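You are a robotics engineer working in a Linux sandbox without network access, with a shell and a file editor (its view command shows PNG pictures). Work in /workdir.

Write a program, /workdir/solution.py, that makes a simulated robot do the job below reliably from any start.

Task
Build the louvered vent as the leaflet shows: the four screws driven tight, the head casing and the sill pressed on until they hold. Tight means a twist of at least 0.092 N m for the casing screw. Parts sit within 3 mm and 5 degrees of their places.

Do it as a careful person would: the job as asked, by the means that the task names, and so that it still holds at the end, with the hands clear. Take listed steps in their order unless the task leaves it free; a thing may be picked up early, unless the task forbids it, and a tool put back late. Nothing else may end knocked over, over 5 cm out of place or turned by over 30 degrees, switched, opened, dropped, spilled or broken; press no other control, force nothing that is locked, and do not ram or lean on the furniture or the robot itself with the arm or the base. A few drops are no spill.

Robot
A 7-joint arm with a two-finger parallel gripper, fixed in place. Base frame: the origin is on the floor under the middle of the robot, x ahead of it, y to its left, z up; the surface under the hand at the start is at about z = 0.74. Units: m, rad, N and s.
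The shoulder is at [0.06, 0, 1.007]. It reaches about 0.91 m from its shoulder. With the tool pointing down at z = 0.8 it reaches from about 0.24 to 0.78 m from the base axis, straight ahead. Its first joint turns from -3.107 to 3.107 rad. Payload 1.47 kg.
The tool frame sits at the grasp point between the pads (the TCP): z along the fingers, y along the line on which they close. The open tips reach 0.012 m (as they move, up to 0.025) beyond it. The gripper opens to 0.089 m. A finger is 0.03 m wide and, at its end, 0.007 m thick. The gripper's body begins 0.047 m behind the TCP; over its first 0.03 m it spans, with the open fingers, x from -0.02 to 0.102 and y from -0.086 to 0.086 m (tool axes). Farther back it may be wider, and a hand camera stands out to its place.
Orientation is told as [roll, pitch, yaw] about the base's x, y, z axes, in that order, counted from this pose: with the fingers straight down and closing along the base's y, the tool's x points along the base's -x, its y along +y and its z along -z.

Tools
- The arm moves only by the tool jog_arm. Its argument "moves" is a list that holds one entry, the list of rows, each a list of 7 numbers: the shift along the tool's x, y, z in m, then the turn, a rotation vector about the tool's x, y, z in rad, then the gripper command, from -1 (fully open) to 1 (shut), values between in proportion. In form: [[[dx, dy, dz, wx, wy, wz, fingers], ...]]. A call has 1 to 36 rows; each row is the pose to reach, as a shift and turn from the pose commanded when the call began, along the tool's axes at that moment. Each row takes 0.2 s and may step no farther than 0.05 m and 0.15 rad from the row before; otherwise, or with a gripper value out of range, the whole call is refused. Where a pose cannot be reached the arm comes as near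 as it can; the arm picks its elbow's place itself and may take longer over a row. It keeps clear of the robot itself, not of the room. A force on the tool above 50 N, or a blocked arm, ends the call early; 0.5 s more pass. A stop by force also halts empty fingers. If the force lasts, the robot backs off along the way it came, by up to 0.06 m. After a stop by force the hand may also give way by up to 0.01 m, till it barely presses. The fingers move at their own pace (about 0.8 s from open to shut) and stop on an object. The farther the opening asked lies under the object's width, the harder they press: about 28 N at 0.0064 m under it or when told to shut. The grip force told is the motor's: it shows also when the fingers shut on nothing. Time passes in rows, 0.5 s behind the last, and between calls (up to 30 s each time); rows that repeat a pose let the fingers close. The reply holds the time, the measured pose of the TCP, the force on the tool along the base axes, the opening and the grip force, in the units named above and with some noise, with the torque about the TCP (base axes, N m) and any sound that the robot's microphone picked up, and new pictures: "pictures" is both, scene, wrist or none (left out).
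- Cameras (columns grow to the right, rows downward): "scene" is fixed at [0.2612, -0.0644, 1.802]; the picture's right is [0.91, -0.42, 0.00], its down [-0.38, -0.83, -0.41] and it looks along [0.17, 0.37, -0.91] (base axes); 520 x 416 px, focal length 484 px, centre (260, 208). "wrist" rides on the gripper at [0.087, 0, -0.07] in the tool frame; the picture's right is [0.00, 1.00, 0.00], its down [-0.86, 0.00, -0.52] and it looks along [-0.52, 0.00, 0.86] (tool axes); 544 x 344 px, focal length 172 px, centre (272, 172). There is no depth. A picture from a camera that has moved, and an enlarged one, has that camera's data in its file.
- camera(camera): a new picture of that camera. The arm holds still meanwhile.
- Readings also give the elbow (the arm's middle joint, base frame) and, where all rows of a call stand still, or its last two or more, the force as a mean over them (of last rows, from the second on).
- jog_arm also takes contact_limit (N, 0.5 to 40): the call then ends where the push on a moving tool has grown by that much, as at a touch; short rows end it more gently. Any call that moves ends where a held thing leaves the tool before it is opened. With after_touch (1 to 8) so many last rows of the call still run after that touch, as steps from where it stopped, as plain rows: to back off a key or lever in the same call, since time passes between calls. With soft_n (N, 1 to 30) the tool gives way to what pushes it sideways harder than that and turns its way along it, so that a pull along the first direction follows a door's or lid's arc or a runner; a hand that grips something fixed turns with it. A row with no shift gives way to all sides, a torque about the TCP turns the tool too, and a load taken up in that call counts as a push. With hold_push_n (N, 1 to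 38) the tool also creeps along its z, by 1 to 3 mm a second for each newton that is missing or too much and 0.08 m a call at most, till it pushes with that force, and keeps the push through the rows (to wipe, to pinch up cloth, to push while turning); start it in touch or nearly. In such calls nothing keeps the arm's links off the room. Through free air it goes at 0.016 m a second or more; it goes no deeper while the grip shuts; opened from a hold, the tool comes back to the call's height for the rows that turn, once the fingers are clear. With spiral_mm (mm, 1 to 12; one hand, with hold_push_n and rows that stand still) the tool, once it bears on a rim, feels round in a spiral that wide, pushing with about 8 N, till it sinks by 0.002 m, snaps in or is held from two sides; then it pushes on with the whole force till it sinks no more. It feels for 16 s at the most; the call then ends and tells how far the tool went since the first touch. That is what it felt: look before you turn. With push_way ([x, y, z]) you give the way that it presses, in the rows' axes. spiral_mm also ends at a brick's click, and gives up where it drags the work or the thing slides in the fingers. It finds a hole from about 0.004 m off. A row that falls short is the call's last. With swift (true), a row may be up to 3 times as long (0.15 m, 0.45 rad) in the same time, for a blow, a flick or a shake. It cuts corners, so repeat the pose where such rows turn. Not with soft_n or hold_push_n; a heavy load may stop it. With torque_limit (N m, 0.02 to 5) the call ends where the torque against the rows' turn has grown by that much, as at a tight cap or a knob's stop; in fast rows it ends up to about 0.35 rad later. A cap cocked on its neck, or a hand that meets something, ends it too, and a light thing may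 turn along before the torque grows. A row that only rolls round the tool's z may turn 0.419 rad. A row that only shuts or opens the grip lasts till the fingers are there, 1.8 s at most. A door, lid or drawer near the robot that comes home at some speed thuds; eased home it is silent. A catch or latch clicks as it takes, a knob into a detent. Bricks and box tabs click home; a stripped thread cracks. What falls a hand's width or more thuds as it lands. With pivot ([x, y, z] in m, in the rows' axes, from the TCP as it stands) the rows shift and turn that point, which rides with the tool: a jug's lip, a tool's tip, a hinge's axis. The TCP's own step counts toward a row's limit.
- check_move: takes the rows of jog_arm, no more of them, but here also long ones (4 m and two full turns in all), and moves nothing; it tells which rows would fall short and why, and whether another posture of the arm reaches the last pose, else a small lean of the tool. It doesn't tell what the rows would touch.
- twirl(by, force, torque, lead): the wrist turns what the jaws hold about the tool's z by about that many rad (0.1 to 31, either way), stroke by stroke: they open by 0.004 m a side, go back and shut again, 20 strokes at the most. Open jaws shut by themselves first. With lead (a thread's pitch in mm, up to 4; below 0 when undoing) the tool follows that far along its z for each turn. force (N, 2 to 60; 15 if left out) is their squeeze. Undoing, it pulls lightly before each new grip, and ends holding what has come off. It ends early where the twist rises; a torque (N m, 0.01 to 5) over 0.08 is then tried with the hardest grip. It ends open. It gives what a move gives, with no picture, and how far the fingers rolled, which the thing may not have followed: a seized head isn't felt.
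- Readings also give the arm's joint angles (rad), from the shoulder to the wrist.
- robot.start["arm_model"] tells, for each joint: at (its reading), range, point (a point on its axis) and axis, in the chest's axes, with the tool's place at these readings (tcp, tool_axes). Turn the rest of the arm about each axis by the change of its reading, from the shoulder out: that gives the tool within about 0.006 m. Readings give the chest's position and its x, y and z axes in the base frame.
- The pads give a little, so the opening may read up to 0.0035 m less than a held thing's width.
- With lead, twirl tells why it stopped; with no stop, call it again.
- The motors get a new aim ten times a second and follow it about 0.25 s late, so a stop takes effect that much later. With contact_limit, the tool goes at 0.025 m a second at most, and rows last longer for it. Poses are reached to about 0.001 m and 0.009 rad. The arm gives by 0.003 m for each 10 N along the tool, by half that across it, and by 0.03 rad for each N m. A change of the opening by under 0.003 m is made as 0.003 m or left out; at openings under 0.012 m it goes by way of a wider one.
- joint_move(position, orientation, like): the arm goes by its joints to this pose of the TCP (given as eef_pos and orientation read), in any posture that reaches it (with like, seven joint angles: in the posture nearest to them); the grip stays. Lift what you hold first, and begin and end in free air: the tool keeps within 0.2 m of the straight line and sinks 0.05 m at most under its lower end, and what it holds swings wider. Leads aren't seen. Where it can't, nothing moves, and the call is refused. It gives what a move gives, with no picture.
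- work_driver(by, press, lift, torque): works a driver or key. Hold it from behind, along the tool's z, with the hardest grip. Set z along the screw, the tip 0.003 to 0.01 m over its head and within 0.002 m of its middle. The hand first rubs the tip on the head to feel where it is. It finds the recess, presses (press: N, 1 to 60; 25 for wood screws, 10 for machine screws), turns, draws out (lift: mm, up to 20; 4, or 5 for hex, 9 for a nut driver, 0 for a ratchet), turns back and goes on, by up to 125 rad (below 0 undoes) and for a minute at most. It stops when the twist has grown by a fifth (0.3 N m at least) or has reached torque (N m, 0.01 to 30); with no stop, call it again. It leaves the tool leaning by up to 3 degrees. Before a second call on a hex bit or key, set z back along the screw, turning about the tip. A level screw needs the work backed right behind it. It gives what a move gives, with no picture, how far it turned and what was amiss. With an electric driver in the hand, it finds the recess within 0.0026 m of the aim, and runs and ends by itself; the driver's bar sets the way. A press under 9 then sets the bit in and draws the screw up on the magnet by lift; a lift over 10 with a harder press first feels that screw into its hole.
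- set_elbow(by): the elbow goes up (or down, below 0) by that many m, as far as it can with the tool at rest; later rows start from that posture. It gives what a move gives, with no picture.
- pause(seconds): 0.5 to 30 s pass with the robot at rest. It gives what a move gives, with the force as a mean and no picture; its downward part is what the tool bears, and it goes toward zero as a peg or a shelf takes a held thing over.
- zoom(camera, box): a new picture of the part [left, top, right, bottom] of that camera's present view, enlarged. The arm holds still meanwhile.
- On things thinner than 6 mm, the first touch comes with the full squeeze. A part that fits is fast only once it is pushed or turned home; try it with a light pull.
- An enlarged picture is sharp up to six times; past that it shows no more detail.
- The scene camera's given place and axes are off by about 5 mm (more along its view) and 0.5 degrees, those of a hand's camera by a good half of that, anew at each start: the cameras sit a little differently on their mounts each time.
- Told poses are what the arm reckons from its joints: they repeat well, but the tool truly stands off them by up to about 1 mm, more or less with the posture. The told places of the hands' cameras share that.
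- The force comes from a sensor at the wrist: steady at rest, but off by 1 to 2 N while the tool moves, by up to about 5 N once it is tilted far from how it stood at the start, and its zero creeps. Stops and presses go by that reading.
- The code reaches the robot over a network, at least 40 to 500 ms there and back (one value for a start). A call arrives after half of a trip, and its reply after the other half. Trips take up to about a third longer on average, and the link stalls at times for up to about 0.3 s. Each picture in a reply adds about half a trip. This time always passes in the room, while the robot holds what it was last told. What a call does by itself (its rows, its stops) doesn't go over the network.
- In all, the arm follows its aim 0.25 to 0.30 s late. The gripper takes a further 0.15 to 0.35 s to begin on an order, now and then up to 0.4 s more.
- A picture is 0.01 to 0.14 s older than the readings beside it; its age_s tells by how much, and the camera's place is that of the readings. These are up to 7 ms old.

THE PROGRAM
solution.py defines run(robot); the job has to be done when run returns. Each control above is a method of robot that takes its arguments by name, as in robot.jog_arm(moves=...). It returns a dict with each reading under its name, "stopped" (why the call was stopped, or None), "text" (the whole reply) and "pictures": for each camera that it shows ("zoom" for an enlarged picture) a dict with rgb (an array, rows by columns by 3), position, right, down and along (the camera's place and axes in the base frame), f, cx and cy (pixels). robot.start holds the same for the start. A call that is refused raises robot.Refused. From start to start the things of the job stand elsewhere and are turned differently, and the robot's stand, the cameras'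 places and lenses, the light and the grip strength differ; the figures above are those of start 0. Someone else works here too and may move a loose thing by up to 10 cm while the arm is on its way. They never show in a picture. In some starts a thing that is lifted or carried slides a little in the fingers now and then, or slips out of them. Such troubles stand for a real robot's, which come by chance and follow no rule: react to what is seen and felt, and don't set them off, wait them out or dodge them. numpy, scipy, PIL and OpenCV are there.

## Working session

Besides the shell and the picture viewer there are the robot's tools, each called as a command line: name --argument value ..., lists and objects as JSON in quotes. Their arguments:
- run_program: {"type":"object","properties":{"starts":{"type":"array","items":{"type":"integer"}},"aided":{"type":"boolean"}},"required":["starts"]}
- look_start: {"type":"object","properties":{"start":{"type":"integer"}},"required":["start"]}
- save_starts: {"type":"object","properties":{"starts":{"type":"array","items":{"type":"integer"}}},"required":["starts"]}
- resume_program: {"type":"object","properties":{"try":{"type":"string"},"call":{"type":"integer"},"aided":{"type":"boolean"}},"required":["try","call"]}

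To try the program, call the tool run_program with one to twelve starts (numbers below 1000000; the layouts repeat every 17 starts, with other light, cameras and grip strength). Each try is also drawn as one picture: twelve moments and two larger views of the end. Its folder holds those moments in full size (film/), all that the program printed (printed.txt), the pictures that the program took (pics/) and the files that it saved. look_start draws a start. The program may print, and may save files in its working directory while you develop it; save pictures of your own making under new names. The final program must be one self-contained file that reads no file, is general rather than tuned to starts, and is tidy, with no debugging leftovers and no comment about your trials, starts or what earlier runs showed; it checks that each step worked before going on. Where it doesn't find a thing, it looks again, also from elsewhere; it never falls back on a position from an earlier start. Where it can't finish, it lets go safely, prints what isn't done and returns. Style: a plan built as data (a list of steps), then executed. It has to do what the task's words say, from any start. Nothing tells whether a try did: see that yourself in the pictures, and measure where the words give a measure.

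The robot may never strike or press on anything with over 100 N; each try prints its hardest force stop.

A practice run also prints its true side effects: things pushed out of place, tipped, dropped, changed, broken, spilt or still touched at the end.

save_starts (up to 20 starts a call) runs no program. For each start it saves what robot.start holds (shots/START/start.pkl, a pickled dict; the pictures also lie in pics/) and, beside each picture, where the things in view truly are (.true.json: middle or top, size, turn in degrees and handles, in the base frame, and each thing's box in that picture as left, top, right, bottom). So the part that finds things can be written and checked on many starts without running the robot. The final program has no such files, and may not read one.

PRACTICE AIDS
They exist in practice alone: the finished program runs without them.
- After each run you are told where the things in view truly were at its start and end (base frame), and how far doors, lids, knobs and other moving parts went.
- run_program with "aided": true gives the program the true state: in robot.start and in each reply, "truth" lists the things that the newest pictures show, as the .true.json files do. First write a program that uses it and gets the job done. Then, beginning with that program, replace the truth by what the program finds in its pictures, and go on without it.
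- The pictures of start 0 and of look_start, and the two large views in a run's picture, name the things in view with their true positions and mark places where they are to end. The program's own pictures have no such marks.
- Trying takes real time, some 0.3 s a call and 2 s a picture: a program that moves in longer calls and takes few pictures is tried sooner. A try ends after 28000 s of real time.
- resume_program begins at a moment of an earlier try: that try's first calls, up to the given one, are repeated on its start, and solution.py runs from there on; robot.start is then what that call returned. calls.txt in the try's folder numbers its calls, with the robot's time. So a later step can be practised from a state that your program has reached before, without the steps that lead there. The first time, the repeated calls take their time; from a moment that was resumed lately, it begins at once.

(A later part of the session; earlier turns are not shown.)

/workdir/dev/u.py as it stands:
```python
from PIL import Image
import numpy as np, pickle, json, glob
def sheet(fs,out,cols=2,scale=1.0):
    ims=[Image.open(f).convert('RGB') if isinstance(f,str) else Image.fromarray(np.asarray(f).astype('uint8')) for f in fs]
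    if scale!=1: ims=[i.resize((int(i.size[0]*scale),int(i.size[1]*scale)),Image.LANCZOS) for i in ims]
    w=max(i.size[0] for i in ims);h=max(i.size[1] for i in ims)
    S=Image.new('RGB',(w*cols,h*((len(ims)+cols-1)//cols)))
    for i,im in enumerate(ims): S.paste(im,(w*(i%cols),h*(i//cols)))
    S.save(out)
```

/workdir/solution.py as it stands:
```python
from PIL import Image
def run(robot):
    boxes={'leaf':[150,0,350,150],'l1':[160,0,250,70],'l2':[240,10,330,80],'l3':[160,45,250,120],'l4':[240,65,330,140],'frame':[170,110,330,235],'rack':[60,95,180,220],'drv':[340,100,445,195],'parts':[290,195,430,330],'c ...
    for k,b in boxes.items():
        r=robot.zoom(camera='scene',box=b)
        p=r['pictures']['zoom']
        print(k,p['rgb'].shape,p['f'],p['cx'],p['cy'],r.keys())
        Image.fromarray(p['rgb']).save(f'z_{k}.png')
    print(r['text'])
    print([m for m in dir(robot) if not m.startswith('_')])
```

View /workdir/pics/a.png

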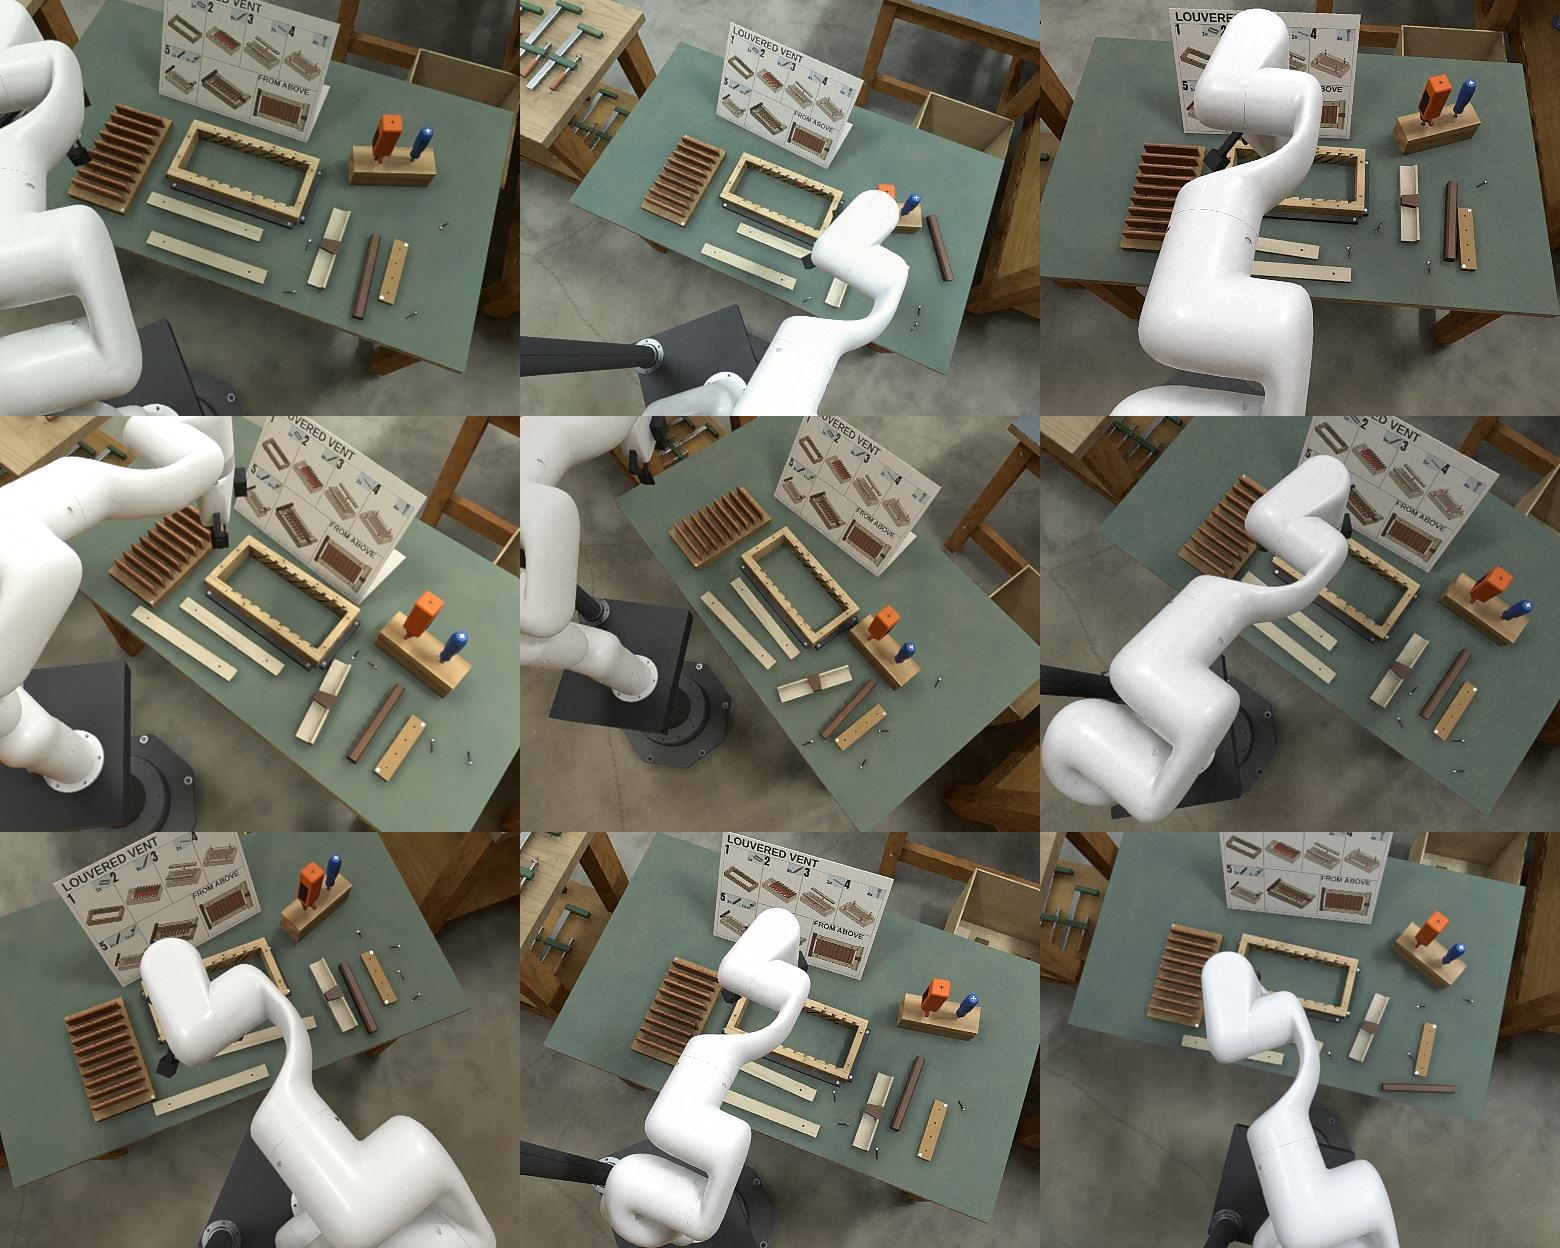

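View /workdir/pics/b.png

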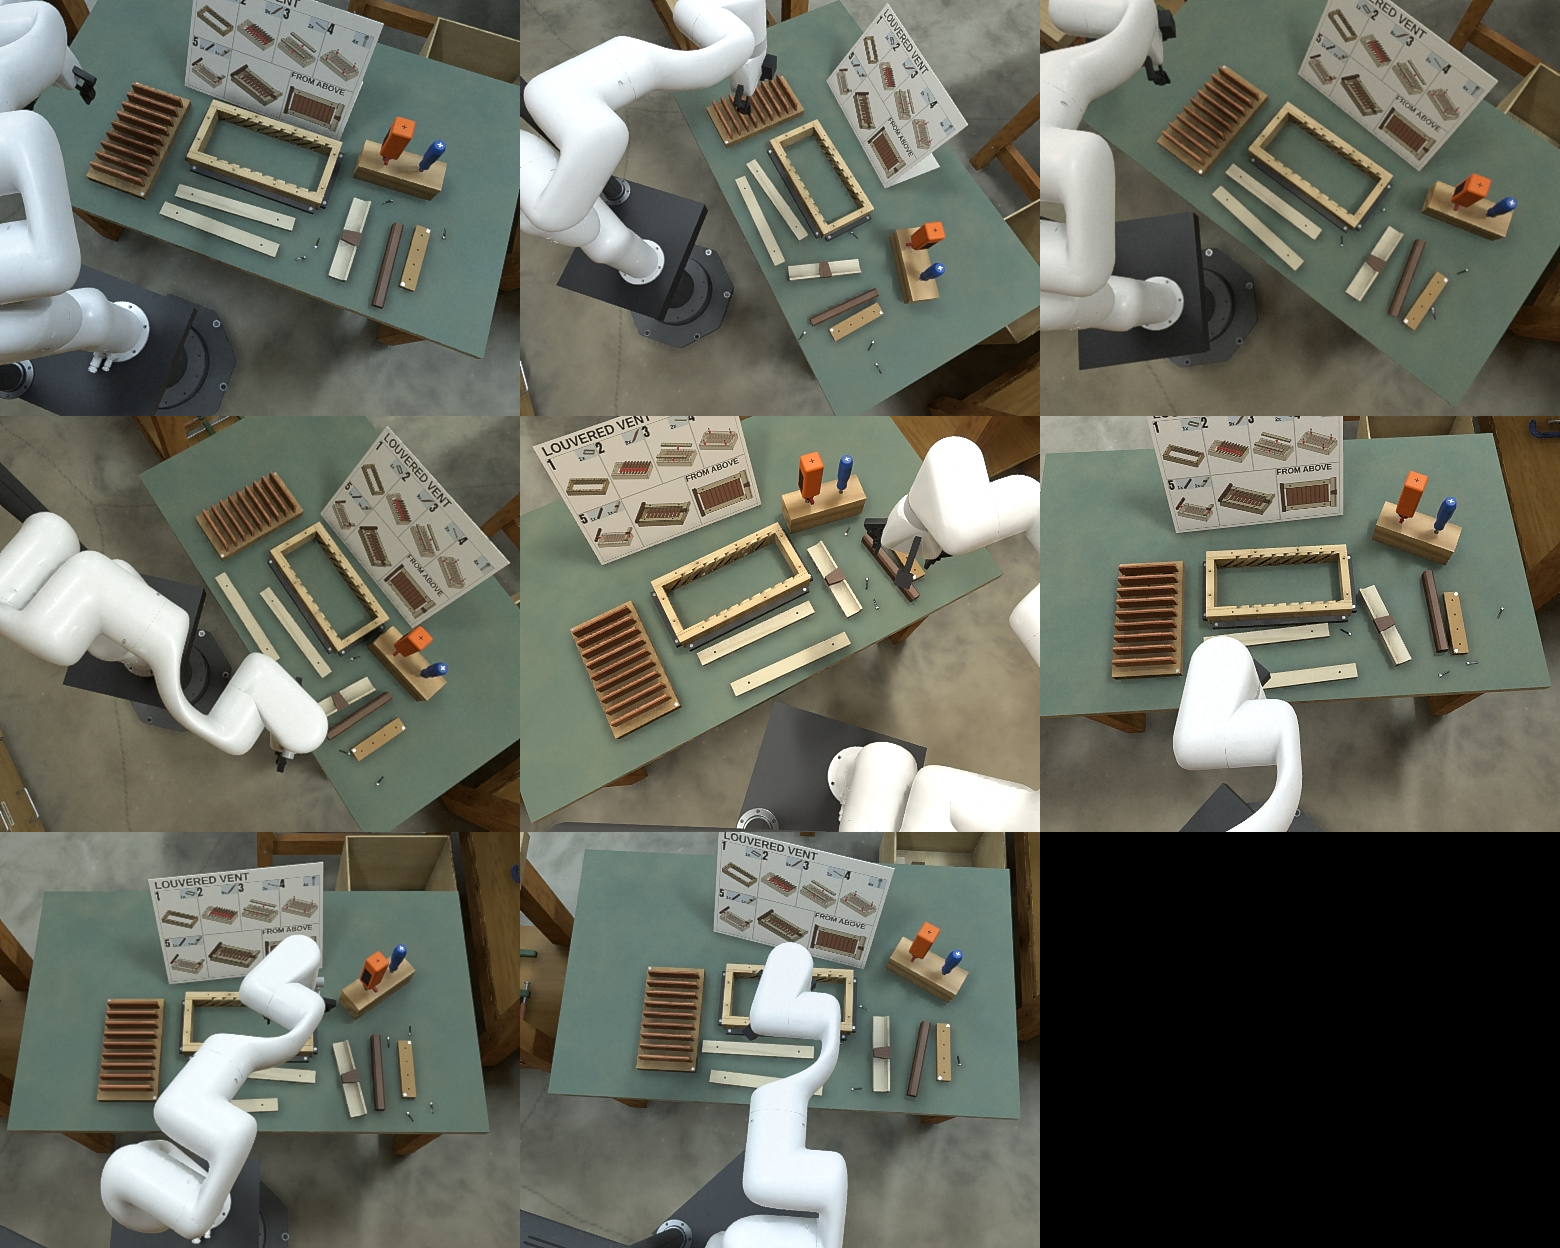

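```bash
cd /workdir; cat > dev/base0.py <<'E'
import numpy as np, pickle, time
from scipy.spatial.transform import Rotation as Rot
from PIL import Image
R0=np.diag([-1.,1.,-1.])
def rv(v): return Rot.from_rotvec(np.asarray(v,float)).as_matrix()
def lg(R): return Rot.from_matrix(R).as_rotvec()
def Rz(a): return rv([0,0,a])
def down(yaw): return Rz(yaw)@R0
def R_of(o): return Rot.from_euler('xyz',o).as_matrix()@R0
def o_of(R): return Rot.from_matrix(R@R0.T).as_euler('xyz')
class Arm:
    def __init__(s,robot):
        s.r=robot; s.grip=-1.; s.log=[]; s.n=0
        if 'eef_pos' in robot.start: s.take(robot.start)
        else: s.take(robot.pause(seconds=0.5))
    def take(s,r):
        s.last=r
        if 'eef_pos' in r:
            s.p=np.array(r['eef_pos'],float); s.R=R_of(r['orientation']); s.q=np.array(r['joint angles'])
        return r
    def rows(s,p,R,step=0.045,turn=0.14,n=None):
        d=s.R.T@(np.asarray(p)-s.p); w=lg(s.R.T@R)
        n=n or max(1,int(np.ceil(max(np.linalg.norm(d)/step,np.linalg.norm(w)/turn))))
        return [[*(d*k/n),*(w*k/n),s.grip] for k in range(1,n+1)]
    def jog(s,rows,**kw):
        return s.take(s.r.jog_arm(moves=[[[float(x) for x in r] for r in rows]],**kw))
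    def go(s,p,R=None,step=0.045,turn=0.14,hold=0,**kw):
        R=s.R if R is None else R
        while True:
            rows=s.rows(p,R,step,turn)
            rows+= [rows[-1]]*hold
            r=s.jog(rows[:36],**kw)
            if len(rows)<=36 or r['stopped']: return r
    def jm(s,p,R,like=None):
        kw={} if like is None else {'like':[float(x) for x in like]}
        return s.take(s.r.joint_move(position=[float(x) for x in p],orientation=[float(x) for x in o_of(R)],**kw))
    def setgrip(s,g):
        s.grip=float(g); return s.jog([[0,0,0,0,0,0,s.grip]])
    def opening(s,w): return s.setgrip(np.clip(1-2*w/0.089,-1,1))
    def pic(s,cam,box=None,name=None):
        r=s.r.camera(camera=cam) if box is None else s.r.zoom(camera=cam,box=[float(b) for b in box])
        P=dict(r['pictures'][cam if box is None else 'zoom']); P['p']=s.p.copy(); P['R']=s.R.copy(); P['cam']=cam; P['truth']=r.get('truth'); P['q']=s.q.copy()
        s.n+=1
        name=name or f'p{s.n:03d}'
        pickle.dump(P,open(name+'.pkl','wb')); Image.fromarray(P['rgb']).save(name+'.png')
        return P
    def look(s,cam,X,zoom,name=None,P=None):
        P=P or s.r.camera(camera=cam)['pictures'][cam]
        u,v=proj(P,np.asarray(X,float)); h,w=P['rgb'].shape[:2]
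        a,b=w/2/zoom,h/2/zoom
        u=np.clip(u,a,w-a); v=np.clip(v,b,h-b)
        return s.pic(cam,[u-a,v-b,u+a,v+b],name)
    def say(s,t=''):
        r=s.last; print(t,'t',r.get('t'),'p',s.p,'o',r.get('orientation'),'F',r.get('force'),'M',r.get('moment'),'gap',r.get('finger_gap'),r.get('finger_force'),'q',r.get('joint angles'),'STOP' if r['stopped'] else '',r['stopped'] or '')
def proj(P,X):
    d=np.asarray(X,float)-P['position']
    z=d@P['along']
    return np.stack([P['cx']+P['f']*(d@P['right'])/z,P['cy']+P['f']*(d@P['down'])/z],-1)
def ray(P,uv):
    uv=np.asarray(uv,float)
    return P['along']+np.multiply.outer((uv[...,0]-P['cx'])/P['f'],P['right'])+np.multiply.outer((uv[...,1]-P['cy'])/P['f'],P['down'])
def onz(P,uv,z):
    d=ray(P,uv); return P['position']+d*((z-P['position'][2])/d[...,2])[...,None]
E
cat > dev/e1.py <<'E'
def run(robot):
    t0=time.time()
    a=Arm(robot)
    C=np.array([0.4635,0.4635,0.0]); U=np.array([1,-1,0])/2**.5; V=np.array([1,1,0])/2**.5; Z=np.array([0,0,1.])
    W=lambda u,v,z:C+u*U+v*V+z*Z
    # camera toward the rack side (tool x = -U), looking along +U
    R=down(-np.pi/4)
    r=a.go(W(-0.15,-0.05,1.0),R); a.say(); print(r['text']); print(time.time()-t0)
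    a.go(W(-0.04,-0.02,0.90),R); a.say()
    P=a.pic('wrist',name='a0'); print(time.time()-t0)
    a.look('wrist',W(-0.08,0.07,0.78),3,'a1',P)
    a.look('wrist',W(-0.08,-0.07,0.78),3,'a2',P)
    a.look('wrist',W(-0.15,0.0,0.78),2,'a3',P)
    R=down(np.pi/4-0.25)
    a.go(W(0,-0.03,0.90),R); a.say()
    P=a.pic('wrist',name='b0')
    a.look('wrist',W(-0.1,0.07,0.78),4,'b1',P)
    a.look('wrist',W(0.0,0.07,0.78),4,'b2',P)
    a.look('wrist',W(0.1,0.07,0.78),4,'b3',P)
    a.pic('scene',name='b4')
    a.go(W(-0.3,-0.10,0.90),down(np.pi/4)); a.say()
    P=a.pic('wrist',name='c0')
    a.look('wrist',W(-0.3,-0.177,0.78),2,'c1',P)
    a.go(W(-0.3,-0.10,0.90),down(-np.pi/4)); a.say()
    P=a.pic('wrist',name='d0')
    a.look('wrist',W(-0.36,-0.177,0.78),3,'d1',P)
    a.look('scene',a.p,4,'d2')
    print(time.time()-t0)
E
cat dev/base0.py dev/e1.py > solution.py
```

```text
(no output)
```

run_program --starts '[0]' --aided true

```text
start 0: the program ran to its end; ended at 21 s after 20 calls; force stops 0; side effects: none; picture: runs/005_start0/film.png
truly, at the start (base frame, m): louver slat middle [0.126, 0.55, 0.774], turned 45.0 degrees; louver slat middle [0.146, 0.57, 0.774], turned 45.0 degrees; louver slat middle [0.166, 0.59, 0.774], turned 45.0 degrees; louver slat middle [0.185, 0.609, 0.774], turned 45.0 degrees; louver slat middle [0.205, 0.629, 0.774], turned 45.0 degrees; louver slat middle [0.225, 0.649, 0.774], turned 45.0 degrees; louver slat middle [0.245, 0.669, 0.774], turned 45.0 degrees; louver slat middle [0.265, 0.689, 0.774], turned 45.0 degrees; louver slat middle [0.284, 0.708, 0.774], turned 45.0 degrees; side casing middle [0.297, 0.303, 0.746], turned -45.0 degrees; side casing middle [0.331, 0.399, 0.746], turned 135.0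 degrees; head casing middle [0.563, 0.205, 0.755], turned -46.0 degrees; dark sill middle [0.608, 0.11, 0.753], turned 138.0 degrees; casing screw middle [0.435, 0.152, 0.743], turned -135.0 degrees; casing screw middle [0.523, 0.233, 0.743], turned 155.0 degrees; casing screw middle [0.654, -0.005, 0.743], turned -93.0 degrees
truly, at the end (base frame, m): louver slat middle [0.126, 0.55, 0.774], turned 45.0 degrees; louver slat middle [0.146, 0.57, 0.774], turned 45.0 degrees; louver slat middle [0.166, 0.59, 0.774], turned 45.0 degrees; louver slat middle [0.185, 0.609, 0.774], turned 45.0 degrees; louver slat middle [0.205, 0.629, 0.774], turned 45.0 degrees; louver slat middle [0.225, 0.649, 0.774], turned 45.0 degrees; louver slat middle [0.245, 0.669, 0.774], turned 45.0 degrees; louver slat middle [0.265, 0.689, 0.774], turned 45.0 degrees; louver slat middle [0.284, 0.708, 0.774], turned 45.0 degrees; side casing middle [0.297, 0.303, 0.746], turned -45.0 degrees; side casing middle [0.331, 0.399, 0.746], turned 135.0 degrees; head casing middle [0.563, 0.205, 0.755], turned -46.0 degrees; dark sill middle [0.608, 0.11, 0.753], turned 138.0 degrees; casing screw middle [0.435, 0.152, 0.743], turned -135.0 degrees; casing screw middle [0.523, 0.233, 0.743], turned 155.0 degrees; casing screw middle [0.654, -0.005, 0.743], turned -93.0 degrees
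 t 2.1 p [0.3223 0.534  0.9999] o [-0.001, -0.002, -0.787] F [0.1, -0.4, -0.1] M [0.06, 0.0, 0.0] gap 0.0888 0.1 q [1.201, 0.426, -0.115, 1.386, 0.047, 1.335, -1.269]  
t: 2.1
eef_pos: [0.3223, 0.534, 0.9999]
orientation: [-0.001, -0.002, -0.787]
force: [0.1, -0.4, -0.1]
moment: [0.06, 0.0, 0.0]
finger_gap: 0.0888
finger_force: 0.1
joint angles: [1.201, 0.426, -0.115, 1.386, 0.047, 1.335, -1.269]
elbow: [0.1261, 0.1552, 1.2521]
joints allow a turn about the tool's z of: [4.538, -1.92]
chest position: [0.0001, -0.0, 1.0069]
chest axes: [[1.0, 0.0, 0.0], [0.0, 1.0, 0.0], [0.0, 0.0, 1.0]]
0.45703673362731934
 t 3.7 p [0.4207 0.4788 0.8999] o [0.002, 0.002, -0.784] F [-0.6, 0.2, 0.7] M [-0.02, -0.11, 0.01] gap 0.0888 0.0 q [1.068, 0.497, -0.18, 1.571, 0.099, 1.08, -1.494]  
1.5722026824951172
 t 8.8 p [0.4415 0.4421 0.9   ] o [0.003, 0.002, 0.536] F [0.3, -0.1, 0.6] M [0.02, 0.04, 0.0] gap 0.0888 0.0 q [0.845, 0.44, 0.014, 1.649, -0.003, 1.052, -2.817]  
 t 14.0 p [0.1823 0.6049 0.8987] o [-0.005, 0.0, 0.782] F [-0.2, -0.4, -0.1] M [0.05, -0.05, 0.01] gap 0.0888 0.0 q [1.232, 0.567, 0.185, 1.466, -0.115, 1.122, -2.484]  
 t 18.5 p [0.1792 0.605  0.8999] o [0.0, 0.002, -0.784] F [0.1, -0.3, 0.2] M [0.05, 0.01, 0.01] gap 0.0888 0.1 q [1.428, 0.555, -0.07, 1.473, 0.042, 1.114, -1.007]  
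11.551528215408325
```

```bash
cd /workdir; cat > dev/sh.py <<'E'
import sys; sys.path.insert(0,'/workdir/dev')
from u import *
import os
run=sys.argv[1]; cols=int(sys.argv[2]); names=sys.argv[3:]
d=sorted(glob.glob(f'/workdir/runs/{int(run):03d}_*'))[0]
fs=[]
for n in names: fs+=sorted(glob.glob(f'{d}/{n}.png'))
print([os.path.basename(f) for f in fs])
sheet(fs,'/workdir/pics/a.png',cols,float(os.environ.get('S',1)))
E
python3 dev/sh.py 5 3 'a?' 'b?' 'c?' 'd?'
```

```text
['a0.png', 'a1.png', 'a2.png', 'a3.png', 'b0.png', 'b1.png', 'b2.png', 'b3.png', 'b4.png', 'c0.png', 'c1.png', 'd0.png', 'd1.png', 'd2.png']
```

View /workdir/pics/a.png

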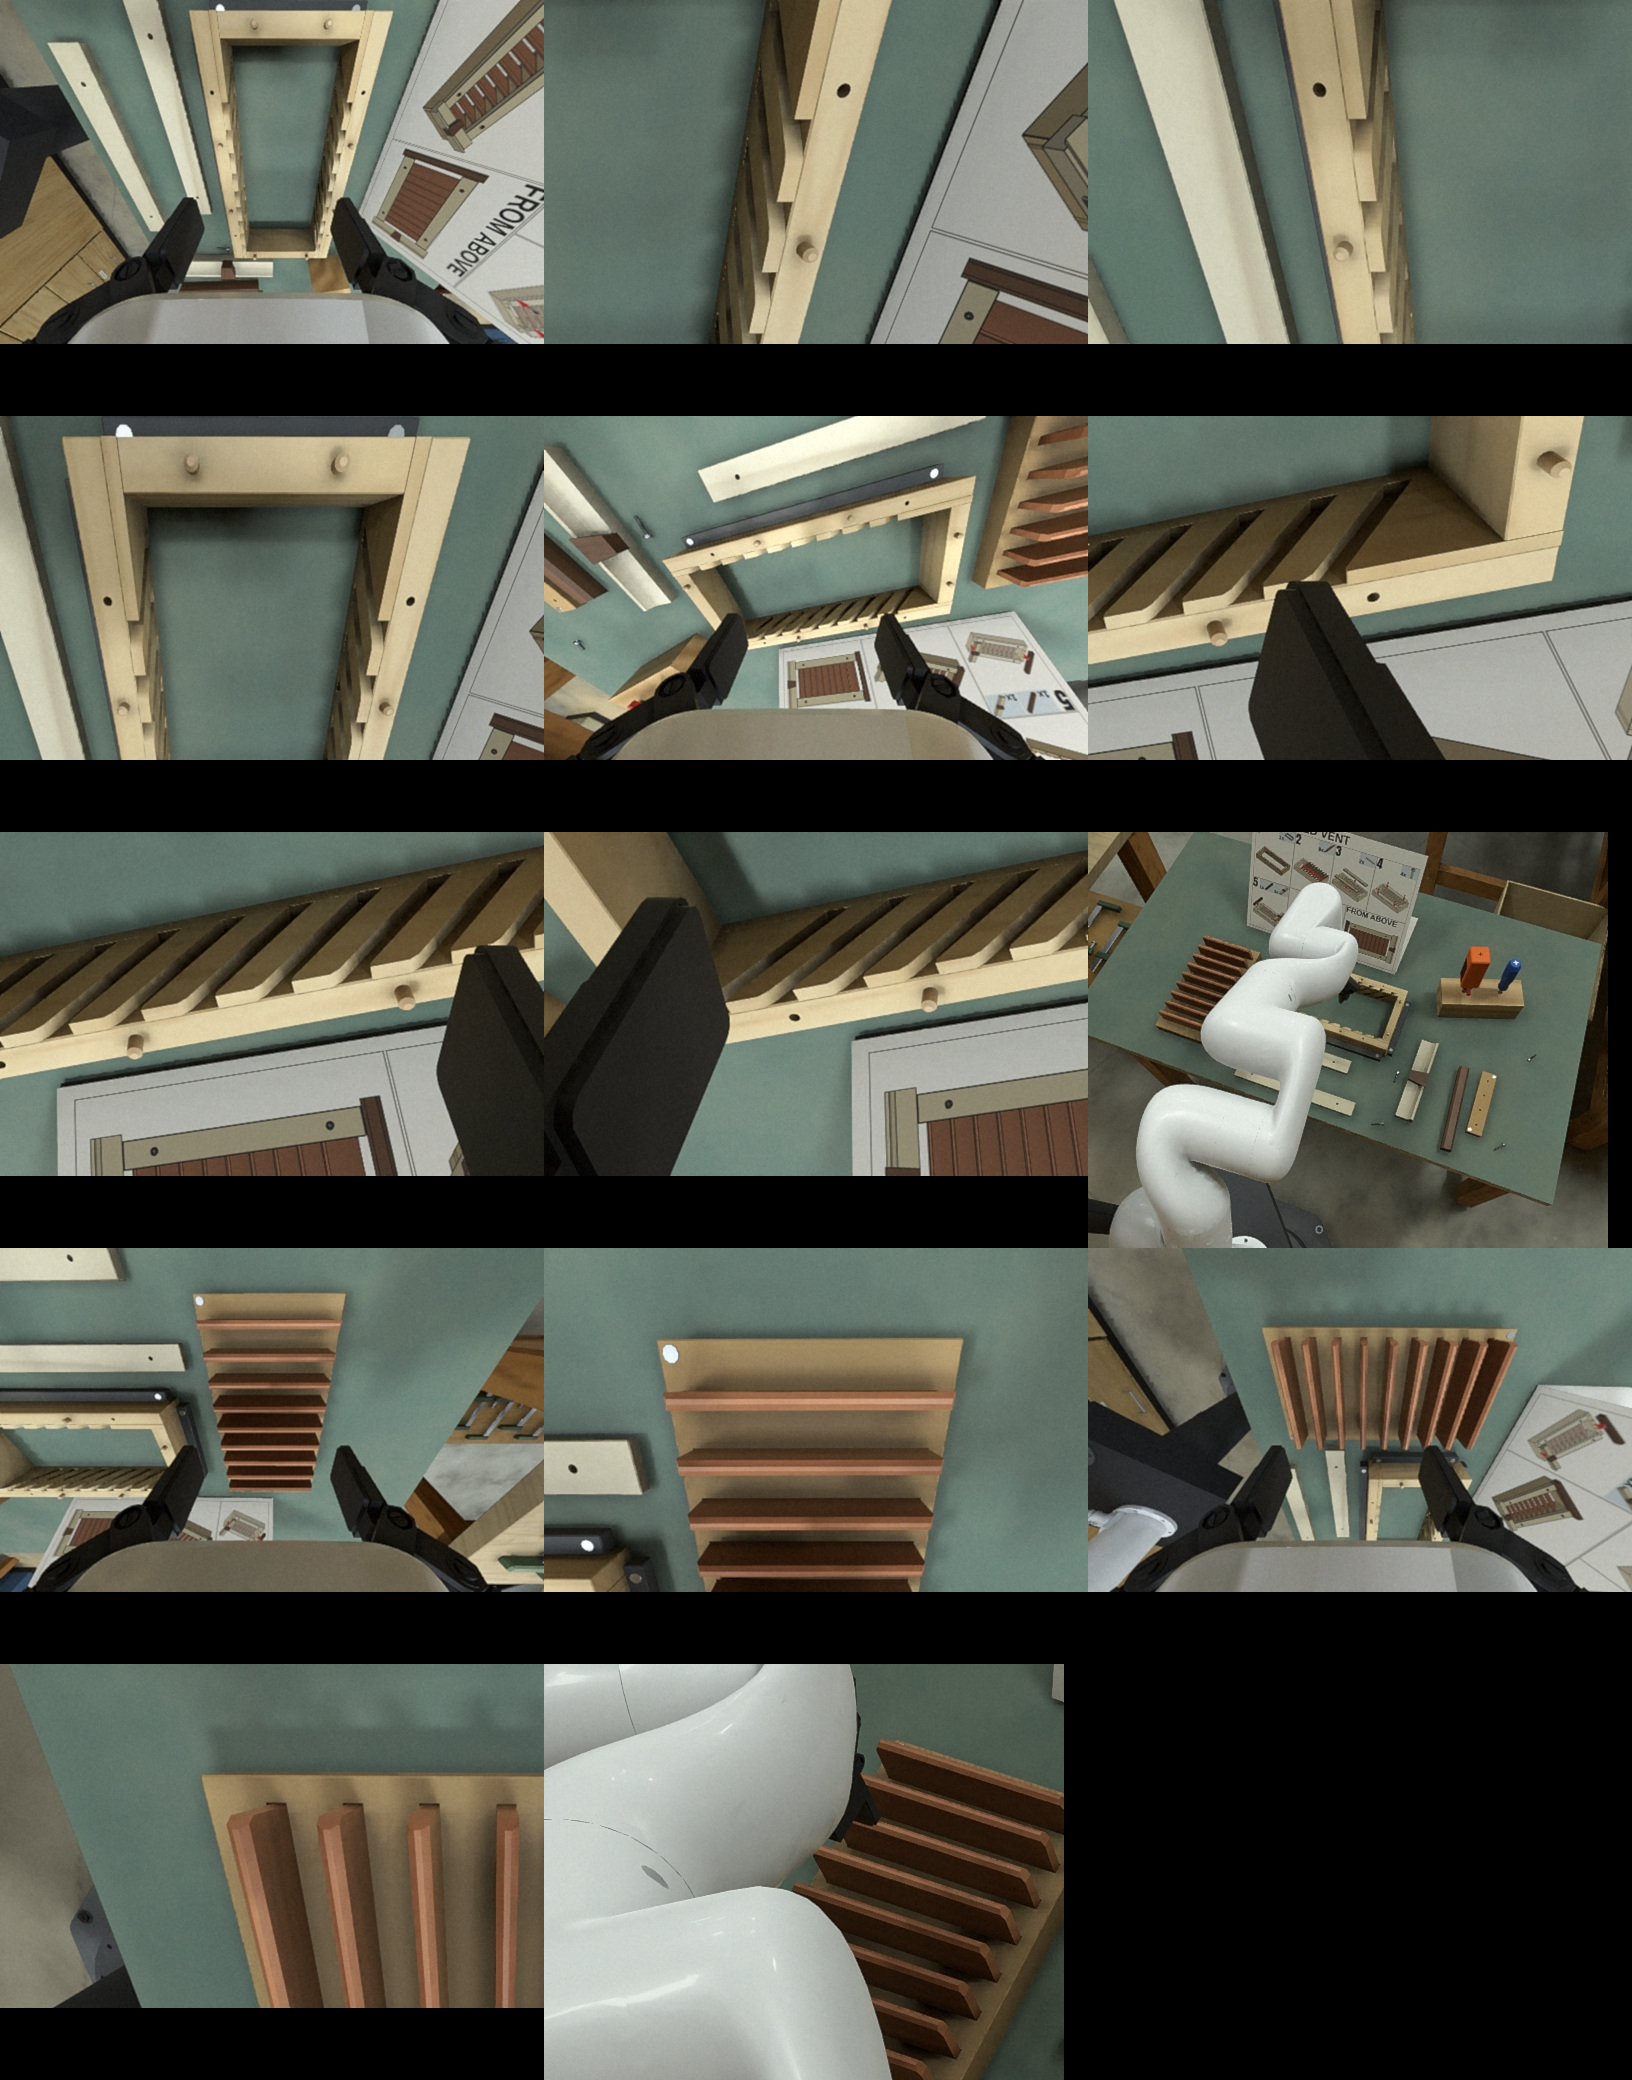

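```bash
cd /workdir; cat > dev/t1.py <<'E'
import sys; sys.path.insert(0,'/workdir/dev')
from base0 import *
P=pickle.load(open('runs/005_start0/a3.pkl','rb'))
C=np.array([0.4635,0.4635,0.0]); U=np.array([1,-1,0])/2**.5; V=np.array([1,1,0])/2**.5
for z in (0.788,0.79,0.792):
  X=onz(P,[[108,185],[410,185],[63,20],[469,21],[192,44],[341,44],[122,292],[388,292]],z)-C
  print(z,np.round(np.c_[X@U,X@V],4).tolist())
for n in ['a0','b0','c0','d0']:
  P=pickle.load(open(f'runs/005_start0/{n}.pkl','rb'))
  print(P['R'].T@(P['position']-P['p']),P['R'].T@P['right'],P['R'].T@P['along'])
print([t for t in pickle.load(open('runs/005_start0/a0.pkl','rb'))['truth'] if t['name']!='louver slat'])
E
python3 dev/t1.py
```

```text
0.788 [[-0.1081, -0.077], [-0.1078, 0.068], [-0.167, -0.0839], [-0.1665, 0.0752], [-0.1597, -0.0338], [-0.1597, 0.0261], [-0.0532, -0.0791], [-0.0528, 0.0707]]
0.79 [[-0.1083, -0.0763], [-0.108, 0.0671], [-0.1665, -0.0831], [-0.1661, 0.0741], [-0.1594, -0.0337], [-0.1593, 0.0256], [-0.054, -0.0784], [-0.0536, 0.0697]]
0.792 [[-0.1085, -0.0757], [-0.1083, 0.0661], [-0.1661, -0.0824], [-0.1657, 0.0731], [-0.159, -0.0335], [-0.159, 0.0251], [-0.0548, -0.0778], [-0.0545, 0.0686]]
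[ 8.67584170e-02 -9.51897446e-05 -6.86269482e-02] [-2.94937703e-03  9.99989669e-01 -2.05925568e-04] [-0.51775977 -0.00130128  0.8555653 ]
[ 0.08610693 -0.00060281 -0.06863004] [-1.18394845e-03  1.00004253e+00  7.97754365e-04] [-0.51763064 -0.00126414  0.85556651]
[ 0.08726128  0.00077268 -0.06900473] [-4.20230303e-04  9.99998112e-01 -2.39999973e-03] [-0.51676507  0.00179391  0.85610173]
[ 0.08668761  0.00012101 -0.06882676] [ 6.52557958e-04  1.00006301e+00 -9.86950823e-05] [-5.17830382e-01  4.80464355e-04  8.55466051e-01]
[{'name': 'side casing', 'centre': [0.297, 0.303, 0.746], 'size': [0.287, 0.032, 0.013], 'yaw': -45.0, 'tilt': 0, 'foot_top_z': [0.74, 0.753]}, {'name': 'side casing', 'centre': [0.331, 0.399, 0.746], 'size': [0.287, 0.032, 0.013], 'yaw': 135.0, 'tilt': 0, 'foot_top_z': [0.74, 0.753]}, {'name': 'head casing', 'centre': [0.563, 0.205, 0.755], 'size': [0.041, 0.196, 0.03], 'yaw': -46.0, 'tilt': 0, 'foot_top_z': [0.74, 0.77]}, {'name': 'dark sill', 'centre': [0.608, 0.11, 0.753], 'size': [0.023, 0.196, 0.027], 'yaw': 138.0, 'tilt': 0, 'foot_top_z': [0.74, 0.767]}, {'name': 'casing screw', 'centre': [0.435, 0.152, 0.743], 'size': [0.009, 0.009, 0.028], 'yaw': -135.0, 'tilt': 84, 'foot_top_z': [0.736, 0.75]}, {'name': 'casing screw', 'centre': [0.523, 0.233, 0.743], 'size': [0.009, 0.009, 0.028], 'yaw': 155.0, 'tilt': 84, 'foot_top_z': [0.736, 0.75]}, {'name': 'casing screw', 'centre': [0.654, -0.005, 0.743], 'size': [0.009, 0.009, 0.028], 'yaw': -93.0, 'tilt': 84, 'foot_top_z': [0.736, 0.751]}]
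```

```bash
cd /workdir; cat > dev/e2.py <<'E'
def run(robot):
    t0=time.time()
    a=Arm(robot)
    C=np.array([0.4635,0.4635,0.0]); U=np.array([1,-1,0])/2**.5; V=np.array([1,1,0])/2**.5; Z=np.array([0,0,1.])
    W=lambda u,v,z:C+u*U+v*V+z*Z
    H=[W(u,v,0.79) for u in (-0.108,0.108) for v in (-0.072,0.072)]
    poses=[((-0.02,-0.01,0.93),-45,0),((0.09,-0.01,0.88),-45,0),((-0.06,-0.01,0.87),-45,0),((0,0.0,0.93),25,0),((0,-0.0,0.88),25,0),((0.0,-0.08,0.9),-135,0),((0.03,-0.02,0.93),-200,0),((-0.08,-0.02,0.88),-225,0),((0.0,-0.02,0.92),-135,0)]
    for i,(x,yaw,tilt) in enumerate(poses):
        R=down(np.radians(yaw))
        if i==5: a.go(W(0,-0.15,0.95),down(np.radians(-45))); a.go(W(0,-0.15,0.95),R)
        if i==8: break
        a.go(W(*x),R); a.say(i)
        if i<2:
            for k in range(3):
                r=a.take(robot.pause(seconds=0.5)); a.say('  pause')
        P=a.pic('wrist',name=f'k{i}_f'); print(P['position'],P['right'],P['along'])
        for j,h in enumerate(H):
            u,v=proj(P,h)
            if 10<u<534 and 10<v<285 and (h-P['position'])@P['along']>0:
                Q=a.look('wrist',h,6,f'k{i}_{j}',P); print('   ',Q['position'],Q['right'],Q['along'])
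    print(time.time()-t0)
E
cat dev/base0.py dev/e2.py > solution.py
```

```text
(no output)
```

run_program --starts '[0]'

```text
start 0: the program ran to its end; ended at 51 s after 50 calls; force stops 0; side effects: none; picture: runs/006_start0/film.png
truly, at the start (base frame, m): louver slat middle [0.126, 0.55, 0.774], turned 45.0 degrees; louver slat middle [0.146, 0.57, 0.774], turned 45.0 degrees; louver slat middle [0.166, 0.59, 0.774], turned 45.0 degrees; louver slat middle [0.185, 0.609, 0.774], turned 45.0 degrees; louver slat middle [0.205, 0.629, 0.774], turned 45.0 degrees; louver slat middle [0.225, 0.649, 0.774], turned 45.0 degrees; louver slat middle [0.245, 0.669, 0.774], turned 45.0 degrees; louver slat middle [0.265, 0.689, 0.774], turned 45.0 degrees; louver slat middle [0.284, 0.708, 0.774], turned 45.0 degrees; side casing middle [0.297, 0.303, 0.746], turned -45.0 degrees; side casing middle [0.331, 0.399, 0.746], turned 135.0 degrees; head casing middle [0.563, 0.205, 0.755], turned -46.0 degrees; dark sill middle [0.608, 0.11, 0.753], turned 138.0 degrees; casing screw middle [0.435, 0.152, 0.743], turned -135.0 degrees; casing screw middle [0.523, 0.233, 0.743], turned 155.0 degrees; casing screw middle [0.654, -0.005, 0.743], turned -93.0 degrees
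truly, at the end (base frame, m): louver slat middle [0.126, 0.55, 0.774], turned 45.0 degrees; louver slat middle [0.146, 0.57, 0.774], turned 45.0 degrees; louver slat middle [0.166, 0.59, 0.774], turned 45.0 degrees; louver slat middle [0.185, 0.609, 0.774], turned 45.0 degrees; louver slat middle [0.205, 0.629, 0.774], turned 45.0 degrees; louver slat middle [0.225, 0.649, 0.774], turned 45.0 degrees; louver slat middle [0.245, 0.669, 0.774], turned 45.0 degrees; louver slat middle [0.265, 0.689, 0.774], turned 45.0 degrees; louver slat middle [0.284, 0.708, 0.774], turned 45.0 degrees; side casing middle [0.297, 0.303, 0.746], turned -45.0 degrees; side casing middle [0.331, 0.399, 0.746], turned 135.0 degrees; head casing middle [0.563, 0.205, 0.755], turned -46.0 degrees; dark sill middle [0.608, 0.11, 0.753], turned 138.0 degrees; casing screw middle [0.435, 0.152, 0.743], turned -135.0 degrees; casing screw middle [0.523, 0.233, 0.743], turned 155.0 degrees; casing screw middle [0.654, -0.005, 0.743], turned -93.0 degrees
0, -0.2, -0.2] M [0.02, 0.0, -0.01] gap 0.0888 0.1 q [0.873, 0.525, -0.019, 1.433, 0.005, 1.187, -2.723]  
[0.3828 0.4281 0.9982] [-0.4204  0.9073 -0.0063] [ 0.4703  0.2119 -0.8568]
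    [0.3829 0.4281 0.9984] [-0.4201  0.9074 -0.0062] [ 0.4704  0.2119 -0.8567]
    [0.383  0.4281 0.9983] [-0.4201  0.9074 -0.0062] [ 0.4704  0.2118 -0.8567]
    [0.383  0.4281 0.9983] [-0.4201  0.9074 -0.0063] [ 0.4704  0.2118 -0.8567]
    [0.383  0.4281 0.9983] [-0.4201  0.9074 -0.0062] [ 0.4704  0.2119 -0.8567]
4 t 30.3 p [0.4634 0.4639 0.8806] o [0.007, 0.0, 0.436] F [-0.1, -0.4, 0.6] M [0.06, -0.03, -0.01] gap 0.0888 0.1 q [0.857, 0.564, -0.003, 1.517, 0.009, 1.058, -2.728]  
[0.3845 0.4271 0.9487] [-0.4202  0.9074  0.0064] [ 0.4673  0.2223 -0.8556]
    [0.3845 0.4271 0.949 ] [-0.4202  0.9074  0.0065] [ 0.4677  0.2226 -0.8554]
    [0.3845 0.4271 0.949 ] [-0.4202  0.9074  0.0065] [ 0.4677  0.2226 -0.8553]
    [0.3845 0.4271 0.949 ] [-0.4202  0.9074  0.0065] [ 0.4677  0.2226 -0.8554]
    [0.3845 0.4271 0.949 ] [-0.4202  0.9074  0.0065] [ 0.4677  0.2226 -0.8554]
5 t 40.5 p [0.4082 0.4071 0.9005] o [0.0, 0.0, -2.36] F [0.3, 0.4, 0.8] M [-0.04, 0.02, 0.0] gap 0.0888 0.1 q [1.026, 0.286, -0.178, 1.88, 0.061, 0.981, 0.038]  
[0.469  0.468  0.9689] [ 7.040e-01 -7.102e-01 -2.000e-04] [-0.3663 -0.3629 -0.8569]
    [0.4687 0.4678 0.9688] [ 7.041e-01 -7.101e-01 -1.000e-04] [-0.3662 -0.363  -0.8568]
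    [0.4687 0.4678 0.9688] [ 7.041e-01 -7.101e-01 -2.000e-04] [-0.3663 -0.363  -0.8568]
6 t 44.9 p [0.4692 0.4279 0.9298] o [0.0, 0.0, 2.795] F [0.3, 0.2, 0.5] M [-0.02, 0.03, 0.0] gap 0.0888 0.0 q [1.061, 0.459, -0.316, 1.559, 0.15, 1.148, 1.061]  
[0.5508 0.3988 0.9987] [-3.404e-01 -9.403e-01  2.000e-04] [-0.4855  0.1756 -0.8564]
    [0.5507 0.3988 0.9986] [-3.398e-01 -9.405e-01  2.000e-04] [-0.4857  0.1753 -0.8564]
    [0.5507 0.3988 0.9987] [-3.398e-01 -9.405e-01  1.000e-04] [-0.4856  0.1754 -0.8564]
    [0.5507 0.3988 0.9987] [-3.398e-01 -9.405e-01  2.000e-04] [-0.4857  0.1753 -0.8564]
    [0.5507 0.3988 0.9987] [-3.398e-01 -9.405e-01  2.000e-04] [-0.4857  0.1753 -0.8564]
7 t 49.5 p [0.3927 0.5057 0.8797] o [-0.004, 0.004, 2.356] F [-0.6, -0.5, 0.1] M [0.08, -0.08, 0.01] gap 0.0888 0.0 q [1.244, 0.555, -0.323, 1.566, 0.19, 1.049, 1.66]  
[0.454  0.4447 0.949 ] [-0.708  -0.7062 -0.0064] [-0.3598  0.3683 -0.8572]
    [0.4539 0.4448 0.9491] [-0.7079 -0.7063 -0.0063] [-0.3601  0.3683 -0.8571]
    [0.4539 0.4448 0.949 ] [-0.7078 -0.7064 -0.0062] [-0.3601  0.3682 -0.8571]
22.951131582260132
```

```bash
cd /workdir; head -22 runs/006_start0/printed.txt | cut -c1-200; S=0.35 python3 dev/sh.py 6 7 'k*'
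```

```text
0 t 3.1 p [0.4421 0.4712 0.9301] o [-0.001, 0.002, -0.782] F [0.1, -0.2, 0.8] M [0.03, 0.0, 0.0] gap 0.0888 0.1 q [1.058, 0.504, -0.222, 1.475, 0.119, 1.176, -1.541]  
  pause t 4.4 p [0.4421 0.4712 0.9302] o [-0.001, 0.002, -0.782] F [0.1, -0.2, 0.8] M [0.03, 0.01, 0.0] gap 0.0888 0.1 q [1.058, 0.504, -0.222, 1.475, 0.119, 1.176, -1.541]  
  pause t 5.7 p [0.4421 0.4712 0.9302] o [-0.001, 0.002, -0.782] F [0.0, -0.2, 0.8] M [0.03, 0.0, 0.0] gap 0.0888 0.1 q [1.058, 0.504, -0.222, 1.475, 0.119, 1.176, -1.541]  
  pause t 7.0 p [0.4421 0.4712 0.9302] o [-0.001, 0.002, -0.782] F [0.1, -0.2, 0.7] M [0.03, 0.0, 0.0] gap 0.0888 0.0 q [1.058, 0.504, -0.222, 1.475, 0.119, 1.176, -1.541]  
[0.3806 0.5326 0.999 ] [ 0.7058  0.7084 -0.0023] [ 0.3637 -0.3651 -0.857 ]
    [0.3806 0.5326 0.999 ] [ 0.7058  0.7084 -0.0023] [ 0.3637 -0.3651 -0.857 ]
    [0.3806 0.5326 0.999 ] [ 0.7057  0.7085 -0.0023] [ 0.3637 -0.3651 -0.857 ]
    [0.3806 0.5326 0.999 ] [ 0.7058  0.7085 -0.0023] [ 0.3637 -0.3651 -0.857 ]
    [0.3806 0.5326 0.999 ] [ 0.7058  0.7084 -0.0023] [ 0.3637 -0.3651 -0.857 ]
1 t 11.6 p [0.5193 0.3922 0.8809] o [-0.002, 0.003, -0.787] F [0.3, -0.3, 0.6] M [0.03, 0.03, -0.01] gap 0.0888 0.0 q [0.894, 0.541, -0.236, 1.567, 0.143, 1.051, -1.737]  
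  pause t 12.9 p [0.5191 0.3925 0.881 ] o [0.0, 0.003, -0.787] F [0.1, -0.2, 0.5] M [0.03, 0.0, 0.0] gap 0.0888 0.1 q [0.894, 0.541, -0.236, 1.567, 0.141, 1.051, -1.735]  
  pause t 14.2 p [0.5191 0.3925 0.881 ] o [0.0, 0.003, -0.787] F [0.1, -0.2, 0.5] M [0.03, 0.01, 0.0] gap 0.0888 0.0 q [0.894, 0.541, -0.236, 1.567, 0.141, 1.051, -1.735]  
  pause t 15.6 p [0.5191 0.3925 0.881 ] o [0.0, 0.003, -0.787] F [0.1, -0.2, 0.6] M [0.03, 0.01, 0.0] gap 0.0888 0.0 q [0.894, 0.541, -0.236, 1.567, 0.141, 1.051, -1.735]  
[0.4583 0.4538 0.9498] [ 7.091e-01  7.050e-01 -4.000e-04] [ 0.3627 -0.3653 -0.8573]
    [0.4583 0.4538 0.9498] [ 7.091e-01  7.050e-01 -4.000e-04] [ 0.3627 -0.3653 -0.8573]
    [0.4583 0.4538 0.9498] [ 7.091e-01  7.050e-01 -4.000e-04] [ 0.3627 -0.3653 -0.8573]
2 t 19.7 p [0.4162 0.4981 0.8686] o [0.002, -0.002, -0.785] F [0.0, -0.3, 0.0] M [0.04, 0.0, 0.0] gap 0.0888 0.1 q [1.107, 0.579, -0.199, 1.541, 0.124, 1.033, -1.48]  
[0.3549 0.5596 0.937 ] [0.7082 0.706  0.0021] [ 0.3675 -0.3662 -0.8549]
    [0.3548 0.5596 0.937 ] [0.7082 0.706  0.0021] [ 0.3676 -0.3662 -0.8549]
    [0.3548 0.5596 0.937 ] [0.7081 0.7061 0.0022] [ 0.3676 -0.3661 -0.8549]
    [0.3548 0.5596 0.937 ] [0.7081 0.7061 0.0021] [ 0.3676 -0.3662 -0.8549]
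    [0.3548 0.5596 0.937 ] [0.7082 0.7061 0.0022] [ 0.3676 -0.3661 -0.8549]
['k0_0.png', 'k0_1.png', 'k0_2.png', 'k0_3.png', 'k0_f.png', 'k1_2.png', 'k1_3.png', 'k1_f.png', 'k2_0.png', 'k2_1.png', 'k2_2.png', 'k2_3.png', 'k2_f.png', 'k3_0.png', 'k3_1.png', 'k3_2.png', 'k3_3.png', 'k3_f.png', 'k4_0.png', 'k4_1.png', 'k4_2.png', 'k4_3.png', 'k4_f.png', 'k5_0.png', 'k5_2.png', 'k5_f.png', 'k6_0.png', 'k6_1.png', 'k6_2.png', 'k6_3.png', 'k6_f.png', 'k7_0.png', 'k7_1.png', 'k7_f.png']
```

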